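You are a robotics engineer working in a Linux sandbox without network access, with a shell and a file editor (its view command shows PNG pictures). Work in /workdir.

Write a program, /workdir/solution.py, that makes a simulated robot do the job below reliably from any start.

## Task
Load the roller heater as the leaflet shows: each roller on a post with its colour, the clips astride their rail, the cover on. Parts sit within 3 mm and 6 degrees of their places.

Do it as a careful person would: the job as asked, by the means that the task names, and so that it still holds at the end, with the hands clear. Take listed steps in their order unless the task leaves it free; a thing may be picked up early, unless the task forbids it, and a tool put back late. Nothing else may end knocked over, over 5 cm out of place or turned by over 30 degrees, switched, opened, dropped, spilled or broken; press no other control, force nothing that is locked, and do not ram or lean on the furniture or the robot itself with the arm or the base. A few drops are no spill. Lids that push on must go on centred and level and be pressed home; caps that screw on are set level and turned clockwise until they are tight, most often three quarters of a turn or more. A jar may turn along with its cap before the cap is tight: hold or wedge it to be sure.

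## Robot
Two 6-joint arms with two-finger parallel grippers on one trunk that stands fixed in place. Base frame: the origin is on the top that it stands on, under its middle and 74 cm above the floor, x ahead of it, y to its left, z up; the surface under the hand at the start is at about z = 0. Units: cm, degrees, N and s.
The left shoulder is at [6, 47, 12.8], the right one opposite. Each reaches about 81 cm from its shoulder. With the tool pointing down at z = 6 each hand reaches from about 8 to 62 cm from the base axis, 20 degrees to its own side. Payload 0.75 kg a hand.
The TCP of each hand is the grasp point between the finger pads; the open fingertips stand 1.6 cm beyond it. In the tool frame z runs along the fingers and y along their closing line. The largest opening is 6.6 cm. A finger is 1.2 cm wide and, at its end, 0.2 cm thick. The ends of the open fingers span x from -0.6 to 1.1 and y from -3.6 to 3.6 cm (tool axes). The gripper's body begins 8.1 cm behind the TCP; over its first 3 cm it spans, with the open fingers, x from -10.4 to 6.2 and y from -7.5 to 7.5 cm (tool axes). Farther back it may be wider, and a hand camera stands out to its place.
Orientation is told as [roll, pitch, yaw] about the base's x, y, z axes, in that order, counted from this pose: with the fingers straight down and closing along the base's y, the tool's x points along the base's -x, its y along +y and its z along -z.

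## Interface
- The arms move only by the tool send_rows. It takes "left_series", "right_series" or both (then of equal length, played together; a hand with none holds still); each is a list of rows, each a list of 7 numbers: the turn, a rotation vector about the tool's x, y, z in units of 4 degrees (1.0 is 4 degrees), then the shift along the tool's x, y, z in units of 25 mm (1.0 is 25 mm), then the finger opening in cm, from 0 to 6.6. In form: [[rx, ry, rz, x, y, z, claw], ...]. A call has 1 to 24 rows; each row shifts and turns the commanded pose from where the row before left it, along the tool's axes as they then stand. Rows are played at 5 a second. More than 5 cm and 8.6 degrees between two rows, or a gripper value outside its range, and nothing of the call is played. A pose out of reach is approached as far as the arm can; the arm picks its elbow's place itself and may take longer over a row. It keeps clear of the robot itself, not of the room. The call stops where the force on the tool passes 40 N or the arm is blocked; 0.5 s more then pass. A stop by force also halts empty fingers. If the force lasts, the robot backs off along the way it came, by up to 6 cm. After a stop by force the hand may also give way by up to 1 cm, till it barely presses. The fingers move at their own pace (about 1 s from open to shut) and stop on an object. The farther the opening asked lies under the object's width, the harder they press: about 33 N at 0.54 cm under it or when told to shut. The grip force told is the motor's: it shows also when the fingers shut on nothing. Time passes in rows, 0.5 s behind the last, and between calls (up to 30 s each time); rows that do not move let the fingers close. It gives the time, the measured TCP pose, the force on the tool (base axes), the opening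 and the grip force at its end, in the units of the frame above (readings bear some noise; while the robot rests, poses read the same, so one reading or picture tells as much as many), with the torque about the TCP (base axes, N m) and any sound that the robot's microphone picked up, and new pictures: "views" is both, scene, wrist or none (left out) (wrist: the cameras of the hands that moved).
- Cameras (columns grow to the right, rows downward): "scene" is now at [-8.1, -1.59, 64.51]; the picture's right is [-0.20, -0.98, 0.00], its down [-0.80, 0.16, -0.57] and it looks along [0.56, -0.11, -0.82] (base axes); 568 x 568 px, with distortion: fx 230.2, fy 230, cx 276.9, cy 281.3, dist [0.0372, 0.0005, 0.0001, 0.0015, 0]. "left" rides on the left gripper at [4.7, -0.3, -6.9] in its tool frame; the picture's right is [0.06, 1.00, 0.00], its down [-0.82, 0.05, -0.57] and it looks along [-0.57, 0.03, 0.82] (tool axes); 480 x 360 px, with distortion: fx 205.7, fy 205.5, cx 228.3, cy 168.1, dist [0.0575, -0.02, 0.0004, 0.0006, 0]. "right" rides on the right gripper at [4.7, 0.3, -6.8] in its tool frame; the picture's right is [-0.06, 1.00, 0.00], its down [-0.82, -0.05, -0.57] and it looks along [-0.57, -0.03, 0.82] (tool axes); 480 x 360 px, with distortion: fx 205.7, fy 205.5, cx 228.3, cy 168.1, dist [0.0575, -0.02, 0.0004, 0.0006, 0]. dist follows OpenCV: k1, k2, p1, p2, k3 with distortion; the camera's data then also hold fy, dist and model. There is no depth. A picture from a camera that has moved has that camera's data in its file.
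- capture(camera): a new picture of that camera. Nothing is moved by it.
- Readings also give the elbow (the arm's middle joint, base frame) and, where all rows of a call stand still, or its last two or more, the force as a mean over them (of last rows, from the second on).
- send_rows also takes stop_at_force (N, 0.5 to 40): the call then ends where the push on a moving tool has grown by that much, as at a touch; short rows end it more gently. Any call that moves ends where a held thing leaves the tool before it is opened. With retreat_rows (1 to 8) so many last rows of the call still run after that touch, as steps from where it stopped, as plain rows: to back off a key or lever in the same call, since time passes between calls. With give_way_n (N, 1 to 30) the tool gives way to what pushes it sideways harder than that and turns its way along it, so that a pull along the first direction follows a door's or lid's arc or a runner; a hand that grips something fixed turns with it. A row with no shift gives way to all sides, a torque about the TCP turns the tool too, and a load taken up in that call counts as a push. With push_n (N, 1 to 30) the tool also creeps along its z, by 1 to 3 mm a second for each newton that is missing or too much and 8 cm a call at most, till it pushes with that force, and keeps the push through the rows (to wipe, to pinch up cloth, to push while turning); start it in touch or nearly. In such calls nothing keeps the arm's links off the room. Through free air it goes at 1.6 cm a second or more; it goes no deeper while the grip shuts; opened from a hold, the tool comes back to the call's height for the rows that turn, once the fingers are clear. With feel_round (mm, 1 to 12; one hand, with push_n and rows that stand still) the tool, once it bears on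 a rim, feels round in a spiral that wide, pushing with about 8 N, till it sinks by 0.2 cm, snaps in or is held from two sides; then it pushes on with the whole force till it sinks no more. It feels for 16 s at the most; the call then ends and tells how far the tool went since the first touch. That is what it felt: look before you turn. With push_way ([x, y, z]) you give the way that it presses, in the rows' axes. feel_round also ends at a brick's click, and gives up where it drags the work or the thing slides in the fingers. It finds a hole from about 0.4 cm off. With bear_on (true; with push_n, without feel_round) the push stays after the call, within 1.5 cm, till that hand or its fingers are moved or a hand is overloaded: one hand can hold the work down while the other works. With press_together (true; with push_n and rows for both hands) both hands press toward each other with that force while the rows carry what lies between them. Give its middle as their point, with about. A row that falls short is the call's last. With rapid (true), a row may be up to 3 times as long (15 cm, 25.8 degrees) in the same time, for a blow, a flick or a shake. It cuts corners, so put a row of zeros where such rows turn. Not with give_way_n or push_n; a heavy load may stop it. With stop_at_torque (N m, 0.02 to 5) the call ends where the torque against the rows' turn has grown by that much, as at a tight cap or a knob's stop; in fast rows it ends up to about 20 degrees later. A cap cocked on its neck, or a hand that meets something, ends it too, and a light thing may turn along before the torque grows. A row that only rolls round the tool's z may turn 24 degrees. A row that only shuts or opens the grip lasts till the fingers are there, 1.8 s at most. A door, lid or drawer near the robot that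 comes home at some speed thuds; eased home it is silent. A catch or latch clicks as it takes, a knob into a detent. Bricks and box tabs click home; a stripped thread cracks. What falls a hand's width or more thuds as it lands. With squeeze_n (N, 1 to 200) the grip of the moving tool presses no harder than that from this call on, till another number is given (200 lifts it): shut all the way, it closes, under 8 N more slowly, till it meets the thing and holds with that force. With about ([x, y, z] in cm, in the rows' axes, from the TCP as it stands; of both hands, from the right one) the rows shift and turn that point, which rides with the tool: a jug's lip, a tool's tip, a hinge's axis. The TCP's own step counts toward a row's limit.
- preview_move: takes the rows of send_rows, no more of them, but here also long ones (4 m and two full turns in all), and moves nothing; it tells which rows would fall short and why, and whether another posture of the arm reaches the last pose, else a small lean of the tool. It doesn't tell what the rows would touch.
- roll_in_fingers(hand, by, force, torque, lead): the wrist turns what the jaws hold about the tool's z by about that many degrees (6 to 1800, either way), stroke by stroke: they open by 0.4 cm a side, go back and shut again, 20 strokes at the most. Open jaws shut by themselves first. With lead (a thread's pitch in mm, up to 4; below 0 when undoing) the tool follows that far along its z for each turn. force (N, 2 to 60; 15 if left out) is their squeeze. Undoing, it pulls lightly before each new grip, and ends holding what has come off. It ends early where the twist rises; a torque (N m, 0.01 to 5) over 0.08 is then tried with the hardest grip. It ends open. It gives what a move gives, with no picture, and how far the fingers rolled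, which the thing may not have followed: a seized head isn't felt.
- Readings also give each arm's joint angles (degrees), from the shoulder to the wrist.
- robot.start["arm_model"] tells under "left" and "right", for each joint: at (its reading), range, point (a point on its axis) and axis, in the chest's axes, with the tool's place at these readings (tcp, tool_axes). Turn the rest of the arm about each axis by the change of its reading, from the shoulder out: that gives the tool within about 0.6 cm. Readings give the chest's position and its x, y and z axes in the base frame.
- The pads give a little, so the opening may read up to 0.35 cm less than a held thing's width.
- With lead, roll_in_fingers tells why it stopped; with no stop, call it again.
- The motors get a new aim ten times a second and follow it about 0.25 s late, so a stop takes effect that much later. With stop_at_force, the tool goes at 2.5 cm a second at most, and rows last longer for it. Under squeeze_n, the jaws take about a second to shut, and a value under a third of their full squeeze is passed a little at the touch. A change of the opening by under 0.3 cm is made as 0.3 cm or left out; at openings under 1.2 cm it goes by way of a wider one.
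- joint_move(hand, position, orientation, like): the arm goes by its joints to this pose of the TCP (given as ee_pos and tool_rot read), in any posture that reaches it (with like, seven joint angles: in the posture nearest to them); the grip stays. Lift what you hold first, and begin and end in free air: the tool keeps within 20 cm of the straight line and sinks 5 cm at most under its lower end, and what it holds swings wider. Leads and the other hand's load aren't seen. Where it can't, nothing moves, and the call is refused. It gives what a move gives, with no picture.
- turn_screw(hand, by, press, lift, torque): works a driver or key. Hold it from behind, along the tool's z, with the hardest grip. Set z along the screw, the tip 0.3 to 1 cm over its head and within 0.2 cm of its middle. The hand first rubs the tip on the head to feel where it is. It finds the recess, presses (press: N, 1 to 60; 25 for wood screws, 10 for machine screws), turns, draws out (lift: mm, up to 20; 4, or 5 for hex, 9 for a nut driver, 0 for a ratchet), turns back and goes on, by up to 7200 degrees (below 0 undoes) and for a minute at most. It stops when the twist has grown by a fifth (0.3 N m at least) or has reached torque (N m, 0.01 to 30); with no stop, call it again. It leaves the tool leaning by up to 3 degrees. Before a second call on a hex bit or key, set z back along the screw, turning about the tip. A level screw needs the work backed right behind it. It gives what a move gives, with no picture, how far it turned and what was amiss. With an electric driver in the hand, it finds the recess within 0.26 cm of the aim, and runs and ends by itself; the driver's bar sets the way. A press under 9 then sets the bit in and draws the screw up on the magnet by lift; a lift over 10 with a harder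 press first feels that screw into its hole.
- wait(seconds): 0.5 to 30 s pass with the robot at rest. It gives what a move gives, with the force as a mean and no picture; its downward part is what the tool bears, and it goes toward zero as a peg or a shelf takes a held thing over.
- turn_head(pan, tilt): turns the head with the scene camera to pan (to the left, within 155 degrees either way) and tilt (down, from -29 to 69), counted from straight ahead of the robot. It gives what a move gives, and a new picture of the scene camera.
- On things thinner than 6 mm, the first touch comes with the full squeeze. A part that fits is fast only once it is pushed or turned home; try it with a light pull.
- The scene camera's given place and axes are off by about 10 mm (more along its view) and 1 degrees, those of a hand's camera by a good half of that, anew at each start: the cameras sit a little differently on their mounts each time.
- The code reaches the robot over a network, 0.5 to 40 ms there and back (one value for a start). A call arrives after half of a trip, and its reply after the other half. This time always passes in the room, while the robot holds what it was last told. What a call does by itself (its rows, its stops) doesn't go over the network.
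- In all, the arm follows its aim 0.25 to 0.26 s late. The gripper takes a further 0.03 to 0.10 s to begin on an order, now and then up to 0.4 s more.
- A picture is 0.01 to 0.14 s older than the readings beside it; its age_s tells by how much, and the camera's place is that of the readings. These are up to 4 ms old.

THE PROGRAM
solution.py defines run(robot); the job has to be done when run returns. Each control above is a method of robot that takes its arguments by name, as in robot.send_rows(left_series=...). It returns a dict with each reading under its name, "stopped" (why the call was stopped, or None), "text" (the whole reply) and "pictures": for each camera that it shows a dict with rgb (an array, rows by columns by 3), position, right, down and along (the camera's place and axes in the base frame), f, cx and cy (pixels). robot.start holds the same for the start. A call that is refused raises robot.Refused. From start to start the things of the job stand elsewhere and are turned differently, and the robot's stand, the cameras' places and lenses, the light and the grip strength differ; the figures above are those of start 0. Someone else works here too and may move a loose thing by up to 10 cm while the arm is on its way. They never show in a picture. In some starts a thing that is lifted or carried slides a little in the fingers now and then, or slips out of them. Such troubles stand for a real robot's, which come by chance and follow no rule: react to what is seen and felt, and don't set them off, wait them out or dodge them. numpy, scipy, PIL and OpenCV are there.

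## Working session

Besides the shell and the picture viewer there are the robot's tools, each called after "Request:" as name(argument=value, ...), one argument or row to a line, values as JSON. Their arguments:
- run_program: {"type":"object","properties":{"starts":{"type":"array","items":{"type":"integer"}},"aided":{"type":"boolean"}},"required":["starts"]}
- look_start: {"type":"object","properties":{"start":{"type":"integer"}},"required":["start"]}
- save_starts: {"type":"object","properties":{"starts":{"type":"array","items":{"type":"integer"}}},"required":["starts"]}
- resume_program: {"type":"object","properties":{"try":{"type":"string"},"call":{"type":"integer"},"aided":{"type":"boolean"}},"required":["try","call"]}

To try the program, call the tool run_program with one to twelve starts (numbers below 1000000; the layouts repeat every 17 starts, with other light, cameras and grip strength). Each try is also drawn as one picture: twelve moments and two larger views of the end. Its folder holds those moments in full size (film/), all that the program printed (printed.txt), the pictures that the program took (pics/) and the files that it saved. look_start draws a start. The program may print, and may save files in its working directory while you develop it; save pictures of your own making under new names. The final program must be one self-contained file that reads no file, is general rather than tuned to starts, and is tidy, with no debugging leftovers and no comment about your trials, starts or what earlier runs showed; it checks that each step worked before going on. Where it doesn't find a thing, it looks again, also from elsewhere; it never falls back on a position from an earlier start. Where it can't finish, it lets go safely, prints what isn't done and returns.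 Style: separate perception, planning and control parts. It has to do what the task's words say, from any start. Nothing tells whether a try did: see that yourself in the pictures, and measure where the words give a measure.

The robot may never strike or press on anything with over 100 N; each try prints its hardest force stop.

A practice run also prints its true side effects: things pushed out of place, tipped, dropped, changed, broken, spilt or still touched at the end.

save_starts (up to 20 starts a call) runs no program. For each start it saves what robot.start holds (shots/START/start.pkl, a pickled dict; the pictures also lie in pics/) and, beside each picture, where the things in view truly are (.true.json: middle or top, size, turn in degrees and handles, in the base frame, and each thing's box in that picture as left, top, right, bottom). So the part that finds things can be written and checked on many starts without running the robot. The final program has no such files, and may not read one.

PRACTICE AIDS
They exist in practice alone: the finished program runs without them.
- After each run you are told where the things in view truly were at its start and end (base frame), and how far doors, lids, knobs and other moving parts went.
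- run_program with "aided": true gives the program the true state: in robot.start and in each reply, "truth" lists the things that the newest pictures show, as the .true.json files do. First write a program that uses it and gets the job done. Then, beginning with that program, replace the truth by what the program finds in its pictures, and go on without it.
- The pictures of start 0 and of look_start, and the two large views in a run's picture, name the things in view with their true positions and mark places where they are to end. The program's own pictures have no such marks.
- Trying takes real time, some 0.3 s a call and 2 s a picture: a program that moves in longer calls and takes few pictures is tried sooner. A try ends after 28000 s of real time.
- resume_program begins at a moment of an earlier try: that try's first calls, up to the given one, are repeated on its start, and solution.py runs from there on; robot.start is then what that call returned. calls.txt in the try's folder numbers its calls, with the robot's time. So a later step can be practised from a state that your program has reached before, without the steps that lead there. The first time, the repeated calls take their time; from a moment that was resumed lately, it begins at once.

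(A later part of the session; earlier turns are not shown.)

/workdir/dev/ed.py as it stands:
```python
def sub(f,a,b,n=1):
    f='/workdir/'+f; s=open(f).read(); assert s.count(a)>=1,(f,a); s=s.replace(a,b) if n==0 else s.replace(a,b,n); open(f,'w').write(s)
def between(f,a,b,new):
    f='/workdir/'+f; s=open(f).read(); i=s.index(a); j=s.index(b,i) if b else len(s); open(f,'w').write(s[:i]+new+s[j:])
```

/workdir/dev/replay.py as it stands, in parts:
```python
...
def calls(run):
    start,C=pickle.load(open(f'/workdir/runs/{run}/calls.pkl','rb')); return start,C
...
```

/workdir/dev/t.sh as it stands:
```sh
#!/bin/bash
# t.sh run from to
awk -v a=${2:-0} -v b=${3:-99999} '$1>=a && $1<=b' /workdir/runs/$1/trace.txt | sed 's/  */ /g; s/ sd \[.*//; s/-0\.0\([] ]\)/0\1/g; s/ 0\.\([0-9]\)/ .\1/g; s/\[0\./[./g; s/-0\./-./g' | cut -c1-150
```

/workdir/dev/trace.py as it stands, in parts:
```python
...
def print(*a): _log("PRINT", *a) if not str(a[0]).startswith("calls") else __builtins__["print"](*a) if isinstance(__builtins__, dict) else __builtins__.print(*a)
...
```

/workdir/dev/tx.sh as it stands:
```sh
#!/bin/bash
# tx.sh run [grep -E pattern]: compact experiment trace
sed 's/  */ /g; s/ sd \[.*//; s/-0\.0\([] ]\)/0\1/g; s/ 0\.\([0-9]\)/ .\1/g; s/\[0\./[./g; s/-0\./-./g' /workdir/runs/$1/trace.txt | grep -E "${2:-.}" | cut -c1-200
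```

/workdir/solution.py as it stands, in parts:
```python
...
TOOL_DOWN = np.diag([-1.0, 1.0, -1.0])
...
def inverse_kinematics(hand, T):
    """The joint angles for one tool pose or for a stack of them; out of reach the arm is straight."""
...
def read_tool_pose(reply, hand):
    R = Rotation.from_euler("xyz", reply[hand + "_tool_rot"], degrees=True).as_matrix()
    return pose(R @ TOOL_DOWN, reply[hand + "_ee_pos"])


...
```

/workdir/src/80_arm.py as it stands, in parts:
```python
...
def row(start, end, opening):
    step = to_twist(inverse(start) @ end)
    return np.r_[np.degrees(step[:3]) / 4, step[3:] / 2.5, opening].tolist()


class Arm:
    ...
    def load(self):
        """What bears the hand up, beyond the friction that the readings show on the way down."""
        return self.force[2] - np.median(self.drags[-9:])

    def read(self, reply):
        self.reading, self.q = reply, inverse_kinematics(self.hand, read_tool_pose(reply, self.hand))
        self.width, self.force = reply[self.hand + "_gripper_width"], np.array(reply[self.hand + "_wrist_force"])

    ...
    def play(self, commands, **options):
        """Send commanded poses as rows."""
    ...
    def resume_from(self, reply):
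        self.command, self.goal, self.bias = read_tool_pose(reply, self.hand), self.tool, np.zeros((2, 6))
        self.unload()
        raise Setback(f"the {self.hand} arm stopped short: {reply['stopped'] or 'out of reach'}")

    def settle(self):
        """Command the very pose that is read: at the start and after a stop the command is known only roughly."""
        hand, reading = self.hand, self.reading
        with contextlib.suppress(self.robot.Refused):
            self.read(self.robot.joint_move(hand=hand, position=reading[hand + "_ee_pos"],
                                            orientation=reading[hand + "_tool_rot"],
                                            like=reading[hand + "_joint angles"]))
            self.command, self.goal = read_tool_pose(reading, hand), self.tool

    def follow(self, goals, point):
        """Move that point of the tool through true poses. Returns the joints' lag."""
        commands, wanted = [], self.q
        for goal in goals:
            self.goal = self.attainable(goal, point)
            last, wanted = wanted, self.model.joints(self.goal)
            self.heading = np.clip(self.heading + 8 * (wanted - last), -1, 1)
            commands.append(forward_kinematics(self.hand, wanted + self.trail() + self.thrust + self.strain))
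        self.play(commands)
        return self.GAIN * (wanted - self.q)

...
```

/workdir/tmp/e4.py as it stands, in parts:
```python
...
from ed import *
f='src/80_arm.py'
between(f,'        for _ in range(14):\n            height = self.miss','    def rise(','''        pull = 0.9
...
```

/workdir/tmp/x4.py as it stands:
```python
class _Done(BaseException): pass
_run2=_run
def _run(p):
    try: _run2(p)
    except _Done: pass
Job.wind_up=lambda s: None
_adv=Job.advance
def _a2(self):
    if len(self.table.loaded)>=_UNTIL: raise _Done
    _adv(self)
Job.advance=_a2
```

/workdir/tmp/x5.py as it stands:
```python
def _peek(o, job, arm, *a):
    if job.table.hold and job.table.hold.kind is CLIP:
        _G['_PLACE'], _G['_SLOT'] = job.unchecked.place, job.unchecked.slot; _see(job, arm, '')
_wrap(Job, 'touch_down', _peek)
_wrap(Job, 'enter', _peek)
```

```bash
cd /workdir; python3 - <<'EOF'
import pickle
s,c=pickle.load(open('/workdir/runs/031_start61/calls.pkl','rb'))
k=[i for i,x in enumerate(c) if x[0]=='joint_move']
print(c[k[3]][1]); print(c[k[3]][2]['text']); print([x for x in c[k[3]][2]])
EOF
cat dev/ed.py
```

```text
{'hand': 'right', 'position': [49.91700648706638, -6.242441059468929, 14.10337363004312], 'orientation': [-2.1818243667458703, -16.53273710240985, 69.27080755868819], 'like': [40.92428213822578, 42.23489337598544, 0.0, 43.45421330431408, 5.941119118197418, 78.7220482787917, -28.394185795815982]}
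time_s: 567.6
left_ee_pos: [23.92, 44.58, 26.03]
left_tool_rot: [-1.0, -0.2, -0.1]
left_wrist_force: [0.1, -0.6, 0.0]
left_ft_torque: [0.04, -0.02, 0.03]
left_gripper_width: 2.83
left_grasp_force: 0.0
left_joint angles: [6.6, -33.5, 0.0, 114.1, 1.0, 99.1, 6.6]
left_elbow: [-5.5, 48.3, 41.09]
right_ee_pos: [49.82, -6.27, 11.37]
right_tool_rot: [-0.9, -14.0, 68.9]
right_wrist_force: [19.4, 17.1, 4.6]
right_ft_torque: [-0.26, 0.23, 0.0]
right_gripper_width: 1.63
right_grasp_force: 26.4
right_joint angles: [41.0, 44.9, 0.0, 43.3, 5.7, 79.0, -28.3]
right_elbow: [25.21, -30.29, 29.8]
chest position: [0.01, 0.01, 12.81]
chest axes: [[1.0, 0.0, 0.0], [0.0, 1.0, 0.0], [0.0, 0.0, 1.0]]
head pan, tilt: [0.0, 58.1]
['stopped', 'text', 'time_s', 'left_ee_pos', 'left_tool_rot', 'left_wrist_force', 'left_ft_torque', 'left_gripper_width', 'left_grasp_force', 'left_joint angles', 'left_elbow', 'right_ee_pos', 'right_tool_rot', 'right_wrist_force', 'right_ft_torque', 'right_gripper_width', 'right_grasp_force', 'right_joint angles', 'right_elbow', 'chest position', 'chest axes', 'head pan, tilt', 'pictures']
def sub(f,a,b,n=1):
    f='/workdir/'+f; s=open(f).read(); assert s.count(a)>=1,(f,a); s=s.replace(a,b) if n==0 else s.replace(a,b,n); open(f,'w').write(s)
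def between(f,a,b,new):
    f='/workdir/'+f; s=open(f).read(); i=s.index(a); j=s.index(b,i) if b else len(s); open(f,'w').write(s[:i]+new+s[j:])
```

```bash
cd /workdir; cp -r src tmp/src_v6lock; python3 - <<'EOF'
import sys; sys.path.insert(0,'dev')
from ed import *
f='src/80_arm.py'
between(f,'    def settle(self):','    def follow(self','''    def set_joints(self, command):
        """Send a nearby commanded pose as a joint move, which holds its aim better than a row."""
        q = inverse_kinematics(self.hand, command)
        angles = Rotation.from_matrix(command[:3, :3] @ TOOL_DOWN).as_euler("xyz", degrees=True)
        reply = self.robot.joint_move(hand=self.hand, position=command[:3, 3].tolist(), orientation=angles.tolist(),
                                      like=np.insert(q, 2, 0).tolist())
        self.command = command
        self.read(reply)
        if reply["stopped"]:
            self.resume_from(reply)

    def settle(self):
        """Command the very pose that is read: at the start and after a stop the command is known only roughly."""
        with contextlib.suppress(self.robot.Refused):
            self.set_joints(read_tool_pose(self.reading, self.hand))
            self.goal = self.tool

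''')
sub(f,'''        self.play(commands)
        return self.GAIN''','''        try:
            self.play(commands) if self.locked is None else self.set_joints(commands[-1])
        except self.robot.Refused:
            self.play(commands)
        return self.GAIN''')
EOF
python3 dev/mkresume.py 024_start61 422; cat tmp/xlib.py tmp/x4.py tmp/x5.py >> solution.py; echo _UNTIL=14 >> solution.py
```

```text
2170 solution.py
resume at call 422 loaded [0, 1, 2, 3, 4, 5, 6, 7, 8, 9]
```

Request:
resume_program(
  try="024_start61",
  call=422,
  aided=true,
)

```text
start 61: the program ran to its end; ended at 1055 s after 491 calls; force stops 0; side effects: none; picture: runs/032_start61/film.png
truly, at the start (base frame, cm): roller heater middle [30.2, 1.6, 4.8], turned -8.0 degrees; large roller middle [43.3, 37.4, 3.7], turned -42.0 degrees; large roller middle [33.6, 22.6, 3.7], turned -46.0 degrees; large roller middle [32.8, 29.0, 3.7], turned -90.0 degrees; large roller middle [26.3, 36.5, 3.7], turned -90.0 degrees; medium roller middle [45.1, 25.7, 3.7], turned -139.0 degrees; medium roller middle [35.8, 37.0, 3.7], turned -90.0 degrees; medium roller middle [23.3, 20.9, 3.7], turned -53.0 degrees; small roller middle [50.4, 43.4, 3.1], turned 75.0 degrees; small roller middle [44.9, 31.9, 3.7], turned 80.0 degrees; small roller middle [28.2, 25.9, 3.7], turned -108.0 degrees; roller clip middle [32.4, -23.0, 2.5], turned 100.0 degrees; roller clip middle [41.5, -13.7, 1.9], turned 147.0 degrees; roller clip middle [26.8, -35.5, 2.5], turned -90.0 degrees; roller clip middle [18.4, -43.4, 1.9], turned -9.0 degrees; clear roller cover middle [43.4, -32.5, 5.7], turned -90.0 degrees
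truly, at the end (base frame, cm): roller heater middle [30.2, 1.6, 4.8], turned -8.0 degrees; large roller middle [35.4, 4.4, 8.1], turned 31.0 degrees; large roller middle [30.5, 5.1, 8.1], turned -93.0 degrees; large roller middle [25.6, 5.8, 8.1], turned -118.0 degrees; large roller middle [20.6, 6.5, 8.1], turned -158.0 degrees; medium roller middle [22.9, -1.2, 8.1], turned -88.0 degrees; medium roller middle [19.2, -0.7, 8.1], turned -180.0 degrees; medium roller middle [26.7, -1.7, 8.1], turned -61.0 degrees; small roller middle [30.1, -2.2, 8.1], turned 67.0 degrees; small roller middle [36.3, -3.1, 8.1], turned 54.0 degrees; small roller middle [33.2, -2.7, 8.1], turned -111.0 degrees; roller clip middle [39.8, -4.3, 6.9], turned 171.0 degrees; roller clip middle [41.2, 4.6, 6.9], turned 171.0 degrees; roller clip middle [40.3, -1.3, 6.9], turned -8.0 degrees; roller clip middle [40.7, 1.6, 6.9], turned 171.0 degrees; clear roller cover middle [43.4, -32.5, 5.7], turned -90.0 degrees
calls 491 | 146 SETBACK the clip has shifted in the hand | 199 SETBACK the clip has shifted in the hand | 224 SETBACK a clip is not where it was | 236 SETBACK a clip is not where it was | 261 SETBACK the right arm stopped short: out of reach | 290 SETBACK the right arm stopped short: out of reach | 384 SETBACK the clip has shifted in the hand | 388 SETBACK the clip has shifted in the hand
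```

```bash
cd /workdir; dev/tx.sh 032_start61 'PLAN|AIM|TRUE|SEE|pressed|SITS|SETB|STOP|REFUS' | head -90
```

```text
 0 PLAN ('right', 'clip', 'held', 'grasp', 0, 'pitch 16', 'slot', None, '[12.0 .0 .0]', 'tilt 0', 'cost 7.1')
 10 pressed to 4 N, left .48 miss [-.01 -.18] push 6 max 6
 13 PLAN ('right', 'clip', '[12.0 .2 1.8]', 'grasp', 1, 'pitch 8', 'slot', 11, '[10.4 -1.5 5.0]', 'tilt 0', 'cost 4.5')
 27 PLAN ('right', 'clip', 'held', 'grasp', 0, 'pitch 8', 'slot', 11, '[10.4 -1.5 5.0]', 'tilt 0', 'cost 4.1')
 29 AIM foot in seat [-.05 .12 8.98] sidestep [.00 .00 .00]
 29 TRUE heater [30.2, 1.6, 4.8] -8.0 clip [40.2, -1.2, 15.9] -8.0 rel [-.11 .12 10.90]
 34 AIM foot in seat [-.05 .05 3.52] sidestep [.00 .00 .00]
 34 TRUE heater [30.2, 1.6, 4.8] -8.0 clip [40.2, -1.2, 10.3] -8.0 rel [-.11 .12 5.30]
 46 SEE read [.6 .1 .8][.01 .04 2.15] | [.6 .1 .9][-.03 .15 1.94] hand [.1 .1 -.1][-.01 .05 -.08] F [-14 -20 -3] P0
 56 pressed to 26 N, left -.26 miss [.01 .07] push 10 max 12
 57 SEE read [-.4 .5 .6][.02 -.08 1.13] | [-.1 .7 .7][-.03 .06 .93] hand [.3 .3 .1][-.01 .05 -.07] F [-10 -11 12] P10
 59 pressed to 26 N, left .05 miss [.00 .08] push 9 max 12
 66 pressed to 18 N, left .89 miss [-.00 .05] push 19 max 19
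 70 SITS 11 [-1.1 .3 .6][-.02 -.02 .12]
 70 TRUE heater [30.2, 1.6, 4.8] -8.0 clip [40.3, -1.3, 6.9] -8.0 rel [.01 .03 1.90]
 70 PLAN ('right', 'clip', '[32.7 -22.7 2.4]', 'grasp', 1, 'pitch 8', 'slot', 10, '[10.4 -4.5 5.0]', 'tilt 0', 'cost 3.3')
 84 PLAN ('right', 'clip', 'held', 'grasp', 0, 'pitch 8', 'slot', 10, '[10.4 -4.5 5.0]', 'tilt 0', 'cost 2.6')
 86 AIM foot in seat [.16 -.00 9.02] sidestep [.00 .00 .00]
 86 TRUE heater [30.2, 1.6, 4.8] -8.0 clip [40.0, -4.4, 16.0] 172.0 rel [.14 -.08 11.00]
 91 AIM foot in seat [.19 .14 3.41] sidestep [.00 .00 .00]
 91 TRUE heater [30.2, 1.6, 4.8] -8.0 clip [39.9, -4.3, 10.4] 171.0 rel [.03 .01 5.40]
 107 SEE read [.2 -1.6 -1.1][.02 .02 2.02] | [.3 -.8 -.5][.01 -.02 2.03] hand [.0 .7 .6][-.01 -.04 .10] F [2 2 5] P0
 115 pressed to 26 N, left .07 miss [-.02 .05] push 11 max 11
 116 SEE read [-.3 -1.4 -1.1][.04 -.04 1.45] | [-.2 -.9 -.5][.01 -.06 1.45] hand [.1 .4 .5][-.01 -.04 .11] F [-11 -14 11] P11
 120 pressed to 26 N, left -.16 miss [.00 .02] push 9 max 11
 126 pressed to 17 N, left .70 miss [-.04 .06] push 19 max 19
 130 SITS 10 [-.7 -.2 -.1][-.01 -.10 .33]
 130 TRUE heater [30.2, 1.6, 4.8] -8.0 clip [39.8, -4.3, 6.9] 171.0 rel [-.07 -.01 1.90]
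 130 PLAN ('right', 'clip', '[41.5 -13.6 2.4]', 'grasp', 3, 'pitch 24', 'slot', 13, '[10.4 4.5 5.0]', 'tilt 0', 'cost 4.7')
 144 PLAN ('right', 'clip', 'held', 'grasp', 0, 'pitch 24', 'slot', 13, '[10.4 4.5 5.0]', 'tilt 0', 'cost 3.6')
 146 SETBACK the clip has shifted in the hand
 148 PLAN ('right', 'clip', 'held', 'grasp', 0, 'pitch 15', 'slot', 13, '[10.4 4.5 5.0]', 'tilt 0', 'cost 4.9')
 151 AIM foot in seat [.06 .12 9.26] sidestep [.00 .00 .00]
 151 TRUE heater [30.2, 1.6, 4.8] -8.0 clip [41.0, 3.9, 15.6] 83.0 rel [.03 .72 10.60]
 157 AIM foot in seat [-.06 .08 3.07] sidestep [.00 .00 .00]
 157 TRUE heater [30.2, 1.6, 4.8] -8.0 clip [41.1, 3.9, 9.3] 84.0 rel [-.07 .71 4.30]
 174 SEE read [-1.0 -.4 .1][-.04 -.08 2.92] | [-1.2 -.7 .6][-.05 -.10 2.83] hand [0 -.2 .4][.02 -.02 .04] F [2 2 12] P0
 194 pressed to 26 N, left 1.01 miss [-.01 .32] push 24 max 24
 199 SETBACK the clip has shifted in the hand
 202 PLAN ('right', 'clip', 'held', 'grasp', 0, 'pitch 42', 'slot', None, '[12.0 -4.0 .0]', 'tilt 0', 'cost 13.5')
 211 pressed to 4 N, left 1.02 miss [-.05 -.23] push 6 max 6
 214 PLAN ('right', 'clip', '[12.0 -3.8 2.3]', 'grasp', 3, 'pitch 24', 'slot', 12, '[10.4 1.5 5.0]', 'tilt 0', 'cost 4.6')
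 224 SETBACK a clip is not where it was
 226 PLAN ('left', 'clip', '[12.4 -4.1 2.4]', 'grasp', 2, 'pitch 16', 'slot', 12, '[10.4 1.5 5.0]', 'tilt 0', 'cost 2.8')
 236 SETBACK a clip is not where it was
 248 PLAN ('right', 'clip', '[18.8 -43.0 2.4]', 'grasp', 20, 'pitch 15', 'slot', None, '[12.0 2.0 .0]', 'tilt 0', 'cost 10.8')
 261 SETBACK the right arm stopped short: out of reach
 265 PLAN ('right', 'clip', '[18.9 -43.1 2.0]', 'grasp', 20, 'pitch 15', 'slot', None, '[12.0 2.0 .0]', 'tilt 0', 'cost 13.3')
 280 PLAN ('right', 'clip', 'held', 'grasp', 0, 'pitch 15', 'slot', None, '[12.0 2.0 .0]', 'tilt 0', 'cost 9.5')
 290 SETBACK the right arm stopped short: out of reach
 293 PLAN ('right', 'clip', 'held', 'grasp', 0, 'pitch 17', 'slot', None, '[12.0 2.0 .0]', 'tilt 0', 'cost 9.6')
 303 pressed to 4 N, left .49 miss [-.11 -.25] push 5 max 5
 306 PLAN ('left', 'clip', '[12.1 2.2 1.8]', 'grasp', 2, 'pitch 16', 'slot', 12, '[10.4 1.5 5.0]', 'tilt 0', 'cost 2.5')
 322 PLAN ('left', 'clip', 'held', 'grasp', 0, 'pitch 16', 'slot', 12, '[10.4 1.5 5.0]', 'tilt 0', 'cost 2.0')
 324 AIM foot in seat [-.32 .33 8.94] sidestep [.00 .00 .00]
 324 TRUE heater [30.2, 1.6, 4.8] -8.0 clip [40.9, 1.2, 15.9] 171.0 rel [-.25 .41 10.90]
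 329 AIM foot in seat [-.05 .03 3.59] sidestep [.00 .00 .00]
 329 TRUE heater [30.2, 1.6, 4.8] -8.0 clip [40.7, 1.6, 10.5] 171.0 rel [.00 .04 5.50]
 344 SEE read [1.6 .2 .1][.03 -.00 1.95] | [1.0 .7 -.3][-.01 .00 1.97] hand [-.7 .4 -.5][-.01 .00 .00] F [-9 10 -1] P0
 351 pressed to 26 N, left .01 miss [.01 -.04] push 7 max 8
 352 SEE read [1.2 -.3 0][.01 -.05 1.27] | [.2 -.7 -.2][.02 -.11 1.32] hand [-1.1 -.3 -.1][.01 -.01 .01] F [8 -11 13] P7
 356 pressed to 26 N, left -.00 miss [.02 -.06] push 8 max 8
 362 pressed to 14 N, left .78 miss [-.02 -.04] push 16 max 16
 366 SITS 12 [-.6 .4 -.8][-.04 -.05 .15]
 366 TRUE heater [30.2, 1.6, 4.8] -8.0 clip [40.7, 1.6, 6.9] 171.0 rel [.00 .04 1.90]
 366 PLAN ('left', 'clip', '[12.3 -4.1 1.3]', 'grasp', 33, 'pitch 115', 'slot', None, '[42.1 50.0 1.5]', 'tilt 98', 'cost 20.0')
 381 PLAN ('left', 'clip', 'held', 'grasp', 0, 'pitch 115', 'slot', None, '[42.1 50.0 1.5]', 'tilt 98', 'cost 12.7')
 384 SETBACK the clip has shifted in the hand
 385 REFUSED joint_move it found no way there; nothing moved
 386 PLAN ('left', 'clip', 'held', 'grasp', 0, 'pitch 131', 'slot', None, '[44.1 46.0 1.5]', 'tilt 98', 'cost 14.9')
 388 SETBACK the clip has shifted in the hand
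 389 REFUSED joint_move it found no way there; nothing moved
 390 PLAN ('left', 'clip', 'held', 'grasp', 0, 'pitch 115', 'slot', None, '[42.1 50.0 1.5]', 'tilt 98', 'cost 13.2')
 399 pressed to 4 N, left .43 miss [-.01 .06] push 7 max 7
 402 PLAN ('left', 'clip', '[40.7 48.6 1.1]', 'grasp', 27, 'pitch 55', 'slot', None, '[46.0 26.0 .0]', 'tilt 0', 'cost 13.9')
 415 PLAN ('left', 'clip', 'held', 'grasp', 0, 'pitch 55', 'slot', None, '[46.0 26.0 .0]', 'tilt 0', 'cost 10.9')
 425 pressed to 4 N, left 1.10 miss [-.04 .04] push 6 max 6
 428 PLAN ('left', 'clip', '[46.0 25.9 2.5]', 'grasp', 2, 'pitch 16', 'slot', 13, '[10.4 4.5 5.0]', 'tilt 0', 'cost 1.7')
 442 PLAN ('left', 'clip', 'held', 'grasp', 0, 'pitch 16', 'slot', 13, '[10.4 4.5 5.0]', 'tilt 0', 'cost 1.5')
 444 AIM foot in seat [.07 -.06 9.01] sidestep [.00 .00 .00]
 444 TRUE heater [30.2, 1.6, 4.8] -8.0 clip [41.0, 4.6, 15.9] 172.0 rel [.12 .03 10.90]
 449 AIM foot in seat [.08 .02 3.26] sidestep [.00 .00 .00]
 449 TRUE heater [30.2, 1.6, 4.8] -8.0 clip [41.0, 4.5, 10.2] 171.0 rel [.11 .13 5.20]
 462 SEE read [1.5 -.8 -.8][.05 -.03 1.96] | [1.0 -.2 -.9][.04 -.02 1.95] hand [-.7 .6 -.2][-.02 -.00 -.01] F [-3 5 3] P0
 475 pressed to 26 N, left .12 miss [-.01 -.03] push 17 max 17
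 476 SEE read [1.1 -1.3 -.8][-.00 -.03 1.43] | [1.0 -1.7 -.7][.02 -.02 1.42] hand [-.2 -.4 .1][.01 .02 -.02] F [-12 11 14] P17
 481 pressed to 26 N, left -.05 miss [-.00 -.11] push 17 max 18
 487 pressed to 24 N, left .77 miss [-.02 -.06] push 26 max 26
 491 SITS 13 [-.2 -1.1 -.1][-.03 -.06 .01]
 491 TRUE heater [30.2, 1.6, 4.8] -8.0 clip [41.2, 4.6, 6.9] 171.0 rel [-.08 -.00 1.90]
```

```bash
cd /workdir; dev/t.sh 032_start61 128 152; ls runs/032_start61/pics | sed -n 1,200p | grep png | tr '\n' ' ' | cut -c1-900; cat src/50_find.py
```

```text
 128 fingers 2.2800000000000002 -> 2.26
 129 go r [40.19 -3.76 14.45] miss [-.3 .0 -.1] [.07 -.15 .05] b0.4 F [-15 -20 -8] w 2.27
 129 CHECK_SEATED
 130 fit heater 190/219 s0.00 at [30.51 1.85 .15] yaw -8.1 tilt .2 d [.1 .1 .0][-.03 .03 .15]
 130 fit clip 85/91 s0.82 at [40.15 -4.18 5.45] yaw -8.2 tilt .6 d [-.7 -.2 -.1][-.01 -.10 .33]
 130 SITS 10 [-.7 -.2 -.1][-.01 -.10 .33]
 130 TRUE heater [30.2, 1.6, 4.8] -8.0 clip [39.8, -4.3, 6.9] 171.0 rel [-.07 -.01 1.90]
 130 PLAN ('right', 'clip', '[41.5 -13.6 2.4]', 'grasp', 3, 'pitch 24', 'slot', 13, '[10.4 4.5 5.0]', 'tilt 0', 'cost 4.7')
 130 PICK
 131 go r [38.28 -9.50 15.69] miss [-.5 -.2 -.4] [-.04 -.19 .03] b0.0 F [12 19 2] w 3.47
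 132 find clip 78/155 s0.71 at [41.66 -13.13 1.32] yaw 50.8 tilt .1 d [0 .1 11.4][.45 .26 .82]
 133 go r [41.45 -12.98 16.89] miss [-.6 .1 .2] [.21 -.15 -.35] b0.0 F [13 18 3] w 3.47
 134 go r [41.59 -13.24 12.45] miss [-.5 .2 -.3] [.06 .11 -.50] b0.0 F [1 4 5] w 3.47
 135 go r [41.65 -13.29 9.81] miss [-.3 .2 .4] [.00 .16 .13] b0.8 F [3 4 6] w 3.47
 136 go r [41.61 -13.11 8.52] miss [.4 -.3 .2] [.05 -.02 .24] b1.1 F [0 1 4] w 3.47
 137 go r [41.79 -12.99 7.90] miss [.2 .2 -.1] [-.14 -.14 -.08] b0.7 F [2 3 5] w 3.47
 138 go r [41.70 -12.99 7.50] miss [-.1 .1 -.3] [-.05 -.14 -.10] b0.3 F [3 6 4] w 3.47
 139 find clip 57/142 s0.68 at [41.72 -13.38 .72] yaw 51.5 tilt .1 d [.0 -.1 .7][-.15 -.21 -.60]
 140 go r [41.55 -13.46 5.93] miss [-.2 .0 -.2] [.17 .08 .16] b0.4 F [-0 -0 3] w 3.47
 141 go r [41.53 -13.60 5.02] miss [.6 -.4 -.1] [.19 .21 .21] b0.7 F [-8 -10 0] w 3.47
 142 go r [41.70 -13.36 4.41] miss [.2 -.2 0] [.01 -.03 .11] b0.6 F [-3 -3 3] w 3.47
 143 fingers .0 -> 1.49
 144 go r [41.77 -13.35 13.49] miss [-.4 .0 -.1] [-.05 -.04 .01] b0.2 F [-1 -1 -8] w 1.49
 144 PLAN ('right', 'clip', 'held', 'grasp', 0, 'pitch 24', 'slot', 13, '[10.4 4.5 5.0]', 'tilt 0', 'cost 3.6')
 144 SEAT
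 145 go r [41.66 4.90 13.97] miss [-.7 .6 .5] [-.19 -.10 -.47] b0.0 F [-7 -9 -1] w 1.49
 146 held clip 116/155 s0.83 at [41.80 5.74 13.94] yaw -9.4 tilt 39.9 d [38.6 -1.2 -.5][.01 .80 -.05]
 146 SETBACK the clip has shifted in the hand
 146 PRINT the clip has shifted in the hand
 146 RECOVER
 147 fingers .0 -> 1.49
 148 PLAN ('right', 'clip', 'held', 'grasp', 0, 'pitch 15', 'slot', 13, '[10.4 4.5 5.0]', 'tilt 0', 'cost 4.9')
 148 SEAT
 150 go r [41.42 4.73 14.11] miss [-.1 .2 -.2] [.04 .06 -.61] b0.0 F [-4 -9 -8] w 1.49
 151 held clip 120/155 s0.58 at [41.41 4.72 14.32] yaw 170.7 tilt 2.7 d [.4 -.3 -1.2][.01 .00 .16]
 151 fit heater 79/83 s0.00 at [30.57 1.82 .05] yaw -8.0 tilt .1 d [0 -.1 .1][.03 .02 .05]
 151 AIM foot in seat [.06 .12 9.26] sidestep [.00 .00 .00]
 151 TRUE heater [30.2, 1.6, 4.8] -8.0 clip [41.0, 3.9, 15.6] 83.0 rel [.03 .72 10.60]
 152 go r [41.44 4.78 11.38] miss [.1 .0 .1] [.05 .05 -.07] b-.1 L[.06 .21 .13] F [17 24 6] w 1.49
470_right.png 483_right.png 491_right.png 498_right.png 503_right.png 515_right.png 527_right.png 540_right.png 542_right.png 550_right.png 557_right.png 562_right.png 578_right.png 588_right.png 602_right.png 604_right.png 611_right.png 619_right.png 624_right.png 630_right.png 648_right.png 673_right.png 678_right.png 692_right.png 699_right.png 704_left.png 712_left.png 718_right.png 720_right.png 722_right.png 724_right.png 727_right.png 734_right.png 742_right.png 744_right.png 751_right.png 759_right.png 773_right.png 788_left.png 796_left.png 803_left.png 808_left.png 823_left.png 831_left.png 846_left.png 848_left.png 855_left.png 864_left.png 868_left.png 872_left.png 890_left.png 899_left.png 911_left.png 918_left.png 926_left.png 931_left.png 944_left.png 958_left.png 973_left.png 
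FOOT = 0.5  # about the height at which a loose part stands, on a tray or on the table


def spots(view, stuff, height, radius, ring=None, length=0.0, least=0.3, count=12):
    """Where at that height a disc or a bar of the stuff shows, with none of it in a ring round it."""
    step = 0.2
    x, y = np.meshgrid(np.arange(0, 66, step), np.arange(-70, 70, step))
    pixels = view.project(np.stack([x, y, np.full_like(x, height)], -1))
    value = view.sample(view.map_of(stuff), pixels) * ~view.hidden(pixels)
    offsets = np.stack(np.meshgrid(*2 * [np.arange(-30, 31) * step]), -1)
    yaws, scores = np.arange(0, 180, 15 if length else 180), []
    for yaw in yaws:
        along, across = np.moveaxis(np.abs(offsets @ turn(2, yaw)[:2, :2]), -1, 0)
        distance = np.hypot(np.maximum(along - length / 2, 0), across)
        kernel = (distance <= radius) / (distance <= radius).sum()
        if ring:
            band = (distance >= ring[0]) & (distance <= ring[1])
            kernel = kernel - 1.3 * band / band.sum()
        scores.append(cv2.filter2D(value, -1, kernel))
    score, found = np.max(scores, 0), []
    while len(found) < count and score.max() > least:
        cell = np.unravel_index(score.argmax(), score.shape)
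        found.append((x[cell], y[cell], yaws[np.argmax([each[cell] for each in scores])]))
        score[np.hypot(x - x[cell], y - y[cell]) < 1.8 + length] = 0
    return found


def fit_heater(view, loaded, guess, doubt=spread((0.05, 0.05, 0.3), (0.1, 0.1, 0.03)), reaches=(8, 5, 4, 3)):
    fit = Fit(view, heater_shape(loaded), guess, doubt, reaches)
    return fit if fit.good(10, 0.6) else None


def find_heater(view, loaded, near=None, radius=32.0, swing=180):
    """Search for the heater round a pose, or on the whole table."""
    shape, stuffs = heater_shape(loaded), (DARK, PURPLE, PINK, GREEN)
    starts = turned(upright(30, 0) if near is None else near, np.arange(-swing, swing, 10) + 5)
    rough = search(view, shape, starts, radius, min(2.0, radius / 5), stuffs, count=4)
    fine = [search(view, shape, turned(T, (-6, -3, 0, 3, 6)), 2.0, 0.4, stuffs)[0] for _, T in rough]
    for score, T in sorted(fine, key=lambda entry: -entry[0])[:2]:
        fit = fit_heater(view, loaded, T, spread((0.05, 0.05, 3), (1, 1, 0.03)), (12, 9, 6, 4, 3, 2.5))
        if score > 0.2 and fit and fit.support >= 70:
            return fit
    return None


def part_doubt(kind, shift, tilt, swing):
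    return spread((tilt, tilt, 0.001 if kind.round else swing), shift)


def scored_fit(view, kind, guess, doubt, reaches, others):
    fit = Fit(view, kind.shape, guess, doubt, reaches, others)
    fit.score = match(view, kind.shape, fit.pose, np.zeros((1, 3)), [kind.stuff])[0]
    return fit


def fit_part(view, kind, guess, shift=0.3, tilt=0.3, swing=3.0, reaches=(6, 4, 3, 2.5), others=()):
    """Fit a part that should be within about that shift, tilt and turn of the guess."""
    fit = scored_fit(view, kind, guess, part_doubt(kind, shift, tilt, swing), reaches, others)
    return fit if fit.good(25, 0.4) and fit.score > 0.4 else None


def best_of(fits):
    return max(filter(None, fits), key=lambda fit: fit.score + fit.share, default=None)


def find_part(view, kind, guess, radius, swing=0, others=()):
    """Search for a part within a radius and a turn of the guess."""
    step = 4 if kind is COVER else 12
    starts = [guess] if kind.round else turned(guess, np.arange(-(swing // step), swing // step + 1) * step)
    rough = search(view, kind.shape, starts, radius, max(0.15, radius / 12), [kind.stuff], count=3)
    tilt = 0.3 if tilt_of(guess) < 1 else 3
    return best_of(fit_part(view, kind, T, tilt=tilt, swing=6, others=others) for score, T in rough if score > 0.35)


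def find_seated(view, kind, seat, others):
    """A part on its seat, or some way up its post or rail."""
    play = 0.25 if kind is COVER else 0.1
    return best_of(fit_part(view, kind, shifted(seat, rise * Z), (play, play, 0.3), 0.6 * kind.lean, 2, others=others)
                   for rise in np.arange(0, kind.entry + 0.3, 0.5))


def find_held(view, kind, tool, grasp, others):
    """A part between the fingers, which may have slid or swivelled there."""
    def fit_at(T):
        return fit_part(view, kind, T, 0.25, 2.5, 2.5, (8, 6, 4, 3, 2.5), others)

    fit = fit_at(tool @ inverse(grasp.tool))
    if fit and fit.score > 0.55 and fit.share > 0.6 and not (kind.round and grasp.makeshift):
        return fit
    slides = grid(1.5, 0.25)[:, :2] @ tool[:3, [0, 2]].T
    swivelled = [tool @ turned_about(inverse(grasp.tool), turn(1, angle), grasp.pinch) for angle in range(-48, 49, 6)]
    return best_of([fit, *(fit_at(T) for _, T in best_shifts(view, kind.shape, swivelled, slides, [kind.stuff], 6))])


def handle_spots(view, foot):
    return spots(view, MAROON, foot + COVER_TOP + 1.3, 0.7, (2.2, 3.0), 5.6, 0.5, 3)


def find_standing(view, kind):
    """The poses of all parts of a kind that stand on the table or on a tray, and how doubtful each is."""
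    if kind.round:
        size, radius, swing = kind.blocks[0, 2], 0.4, 0
        places = spots(view, kind.stuff, FOOT + ROLLER_HEIGHT, 0.42 * size, (0.62 * size, 0.92 * size), least=0.2)
    elif kind is CLIP:
        places, radius, swing = spots(view, YELLOW, FOOT + 2.2, 1.1, least=0.5), 1.0, 90
    else:
        places, radius, swing = handle_spots(view, FOOT), 1.5, 12
    found = []
    for x, y, yaw in places:
        fit = find_part(view, kind, upright(x, y, FOOT, yaw), radius, swing)
        if fit and fit.score > 0.55 and fit.share > 0.5 and -1.6 < fit.pose[2, 3] - FOOT < 1.0:
            middle = apply(fit.pose, kind.shape.middle)
            x, y, _ = view.unproject(view.project(middle), FOOT + kind.shape.middle[2])
            found.append((upright(x, y, FOOT, yaw_of(fit.pose)), np.trace(fit.covariance[3:, 3:])))
    return found


def find_stains(view, kind, floor):
    """Points at which a part may lie, any way up, on a floor of that height."""
    height = floor + kind.shows_at
    places = handle_spots(view, floor) if kind is COVER else spots(view, kind.stuff, height, 0.7, least=0.55)
    return [np.array([x, y, height]) for x, y, _ in places]


def top_evidence(view, kind, place):
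    """How plainly a roller shows a tinted disc, not a dark bore, within the white rim where this pose has its top."""
    evidence, ring = 0.0, kind.blocks[0, 2] * np.array([turn(2, angle)[:, 0] for angle in range(0, 360, 20)])
    for height, out in ((0, -1), (ROLLER_HEIGHT, 1)):
        pixels = view.project(apply(place, np.array([0.2 * ring, 0.75 * ring]) + height * Z))
        middle, rim = np.log(np.median(view.sample(view.rgb, pixels), 1) + 5)
        tinted = ramp((middle - rim) @ TINTS[kind.stuff], 0.08, 0.15)
        hollow = (1 - tinted) * ramp((rim - middle).mean(), 0.5, 0.9)
        facing = out * place[:3, 2] @ unit(view.eye - apply(place, height * Z))
        evidence += out * (tinted - hollow) * ramp(facing, 0.12, 0.4) * (1 - view.hidden(pixels).mean())
    return evidence


def right_way_up(views, kind, place, needed):
    """The pose, turned end over end if it is a roller's and the views give that much evidence for it."""
    if kind.round and sum(top_evidence(view, kind, place) for view in views) < -needed:
        return place @ pose(turn(0, 180), ROLLER_HEIGHT * Z)
    return place


def triangulate(views, stuff, near):
    """The middle of the patch of that stuff that the views share round a point."""
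    points = near + grid(4.0, 0.25) + np.arange(max(0.8 - near[2], -6), 8, 0.25)[:, None, None] * Z
    votes = np.zeros(points.shape[:2])
    for view in views:
        patches = np.where(view.blind > 0, 0.3, view.map_of(stuff)).astype(np.float32)
        votes = votes + view.sample(cv2.GaussianBlur(patches, (0, 0), 4), view.project(points))
    return points[votes >= 0.9 * votes.max()].mean(0) if votes.max() > 0.45 * len(views) else None


def attitudes(kind):
    """Rotations that cover all ways that a part may lie."""
    count = np.arange(160 if kind.round else 110)
    tilts = np.degrees(np.arccos(1 - 2 * count / count[-1]))
    return [turn(2, 137.5 * k) @ turn(1, tilt) @ turn(2, spin) for k, tilt in zip(count, tilts)
            for spin in range(0, 180, 180 if kind.round else 20) if kind.rests or tilt < 50]


def fit_jointly(views, kind, guess, others):
    """Fit a part to several views at once. Returns how well it agrees with them, and its pose."""
    carry = adjoint(pose(p=kind.shape.middle))
    loose = carry @ part_doubt(kind, 0.4, 6, 6) @ carry.T
    for reach in (8, 8, 6, 5, 4, 3):
        fits = [Fit(view, kind.shape, guess, loose, [reach], others) for view in views]
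        weights = [np.linalg.inv(fit.covariance + spread(0.3, 0.08)) for fit in fits]
        pull = sum(weight @ to_twist(inverse(guess) @ fit.pose) for weight, fit in zip(weights, fits))
        guess = guess @ from_twist(np.linalg.solve(sum(weights), pull))
    fits = [scored_fit(view, kind, guess, spread(0.3, 0.05), [3], others) for view in views]
    return np.average([fit.score + fit.share for fit in fits], weights=[fit.expected + 1 for fit in fits]) / 2, guess


def find_fallen(views, kind, near, others):
    """The pose of a part that lies any way round a point, from several views, or None."""
    middle = triangulate(views, kind.stuff, near)
    if middle is None:
        return None
    guesses, shifts = [pose(R, middle - R @ kind.shape.middle) for R in attitudes(kind)], grid(0.6, 0.3)
    guesses.sort(key=lambda T: -sum(match(view, kind.shape, T, shifts, [kind.stuff]).max() for view in views))
    for _ in range(2):
        agreement, place = max((fit_jointly(views, kind, T, others) for T in guesses[:16]), key=lambda entry: entry[0])
        guesses = [turned_about(place, place[:3, :3] @ R @ place[:3, :3].T, apply(place, kind.shape.middle))
                   for R in (turn(0, 0), turn(0, 180), turn(2, 90))]
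    sunk = max(-kind.span(place)[0], 0)
    return shifted(right_way_up(views, kind, place, 0), sunk * Z) if agreement > 0.6 and sunk < 1.5 else None


def looks_like_wood(view, points):
    pixels = view.project(points)
    hue, saturation, value = np.moveaxis(cv2.cvtColor(view.sample(view.rgb, pixels), cv2.COLOR_RGB2HSV), -1, 0)
    return (hue > 15) & (hue < 50) & (saturation > 0.27) & (value > 60) & ~view.hidden(pixels)
```

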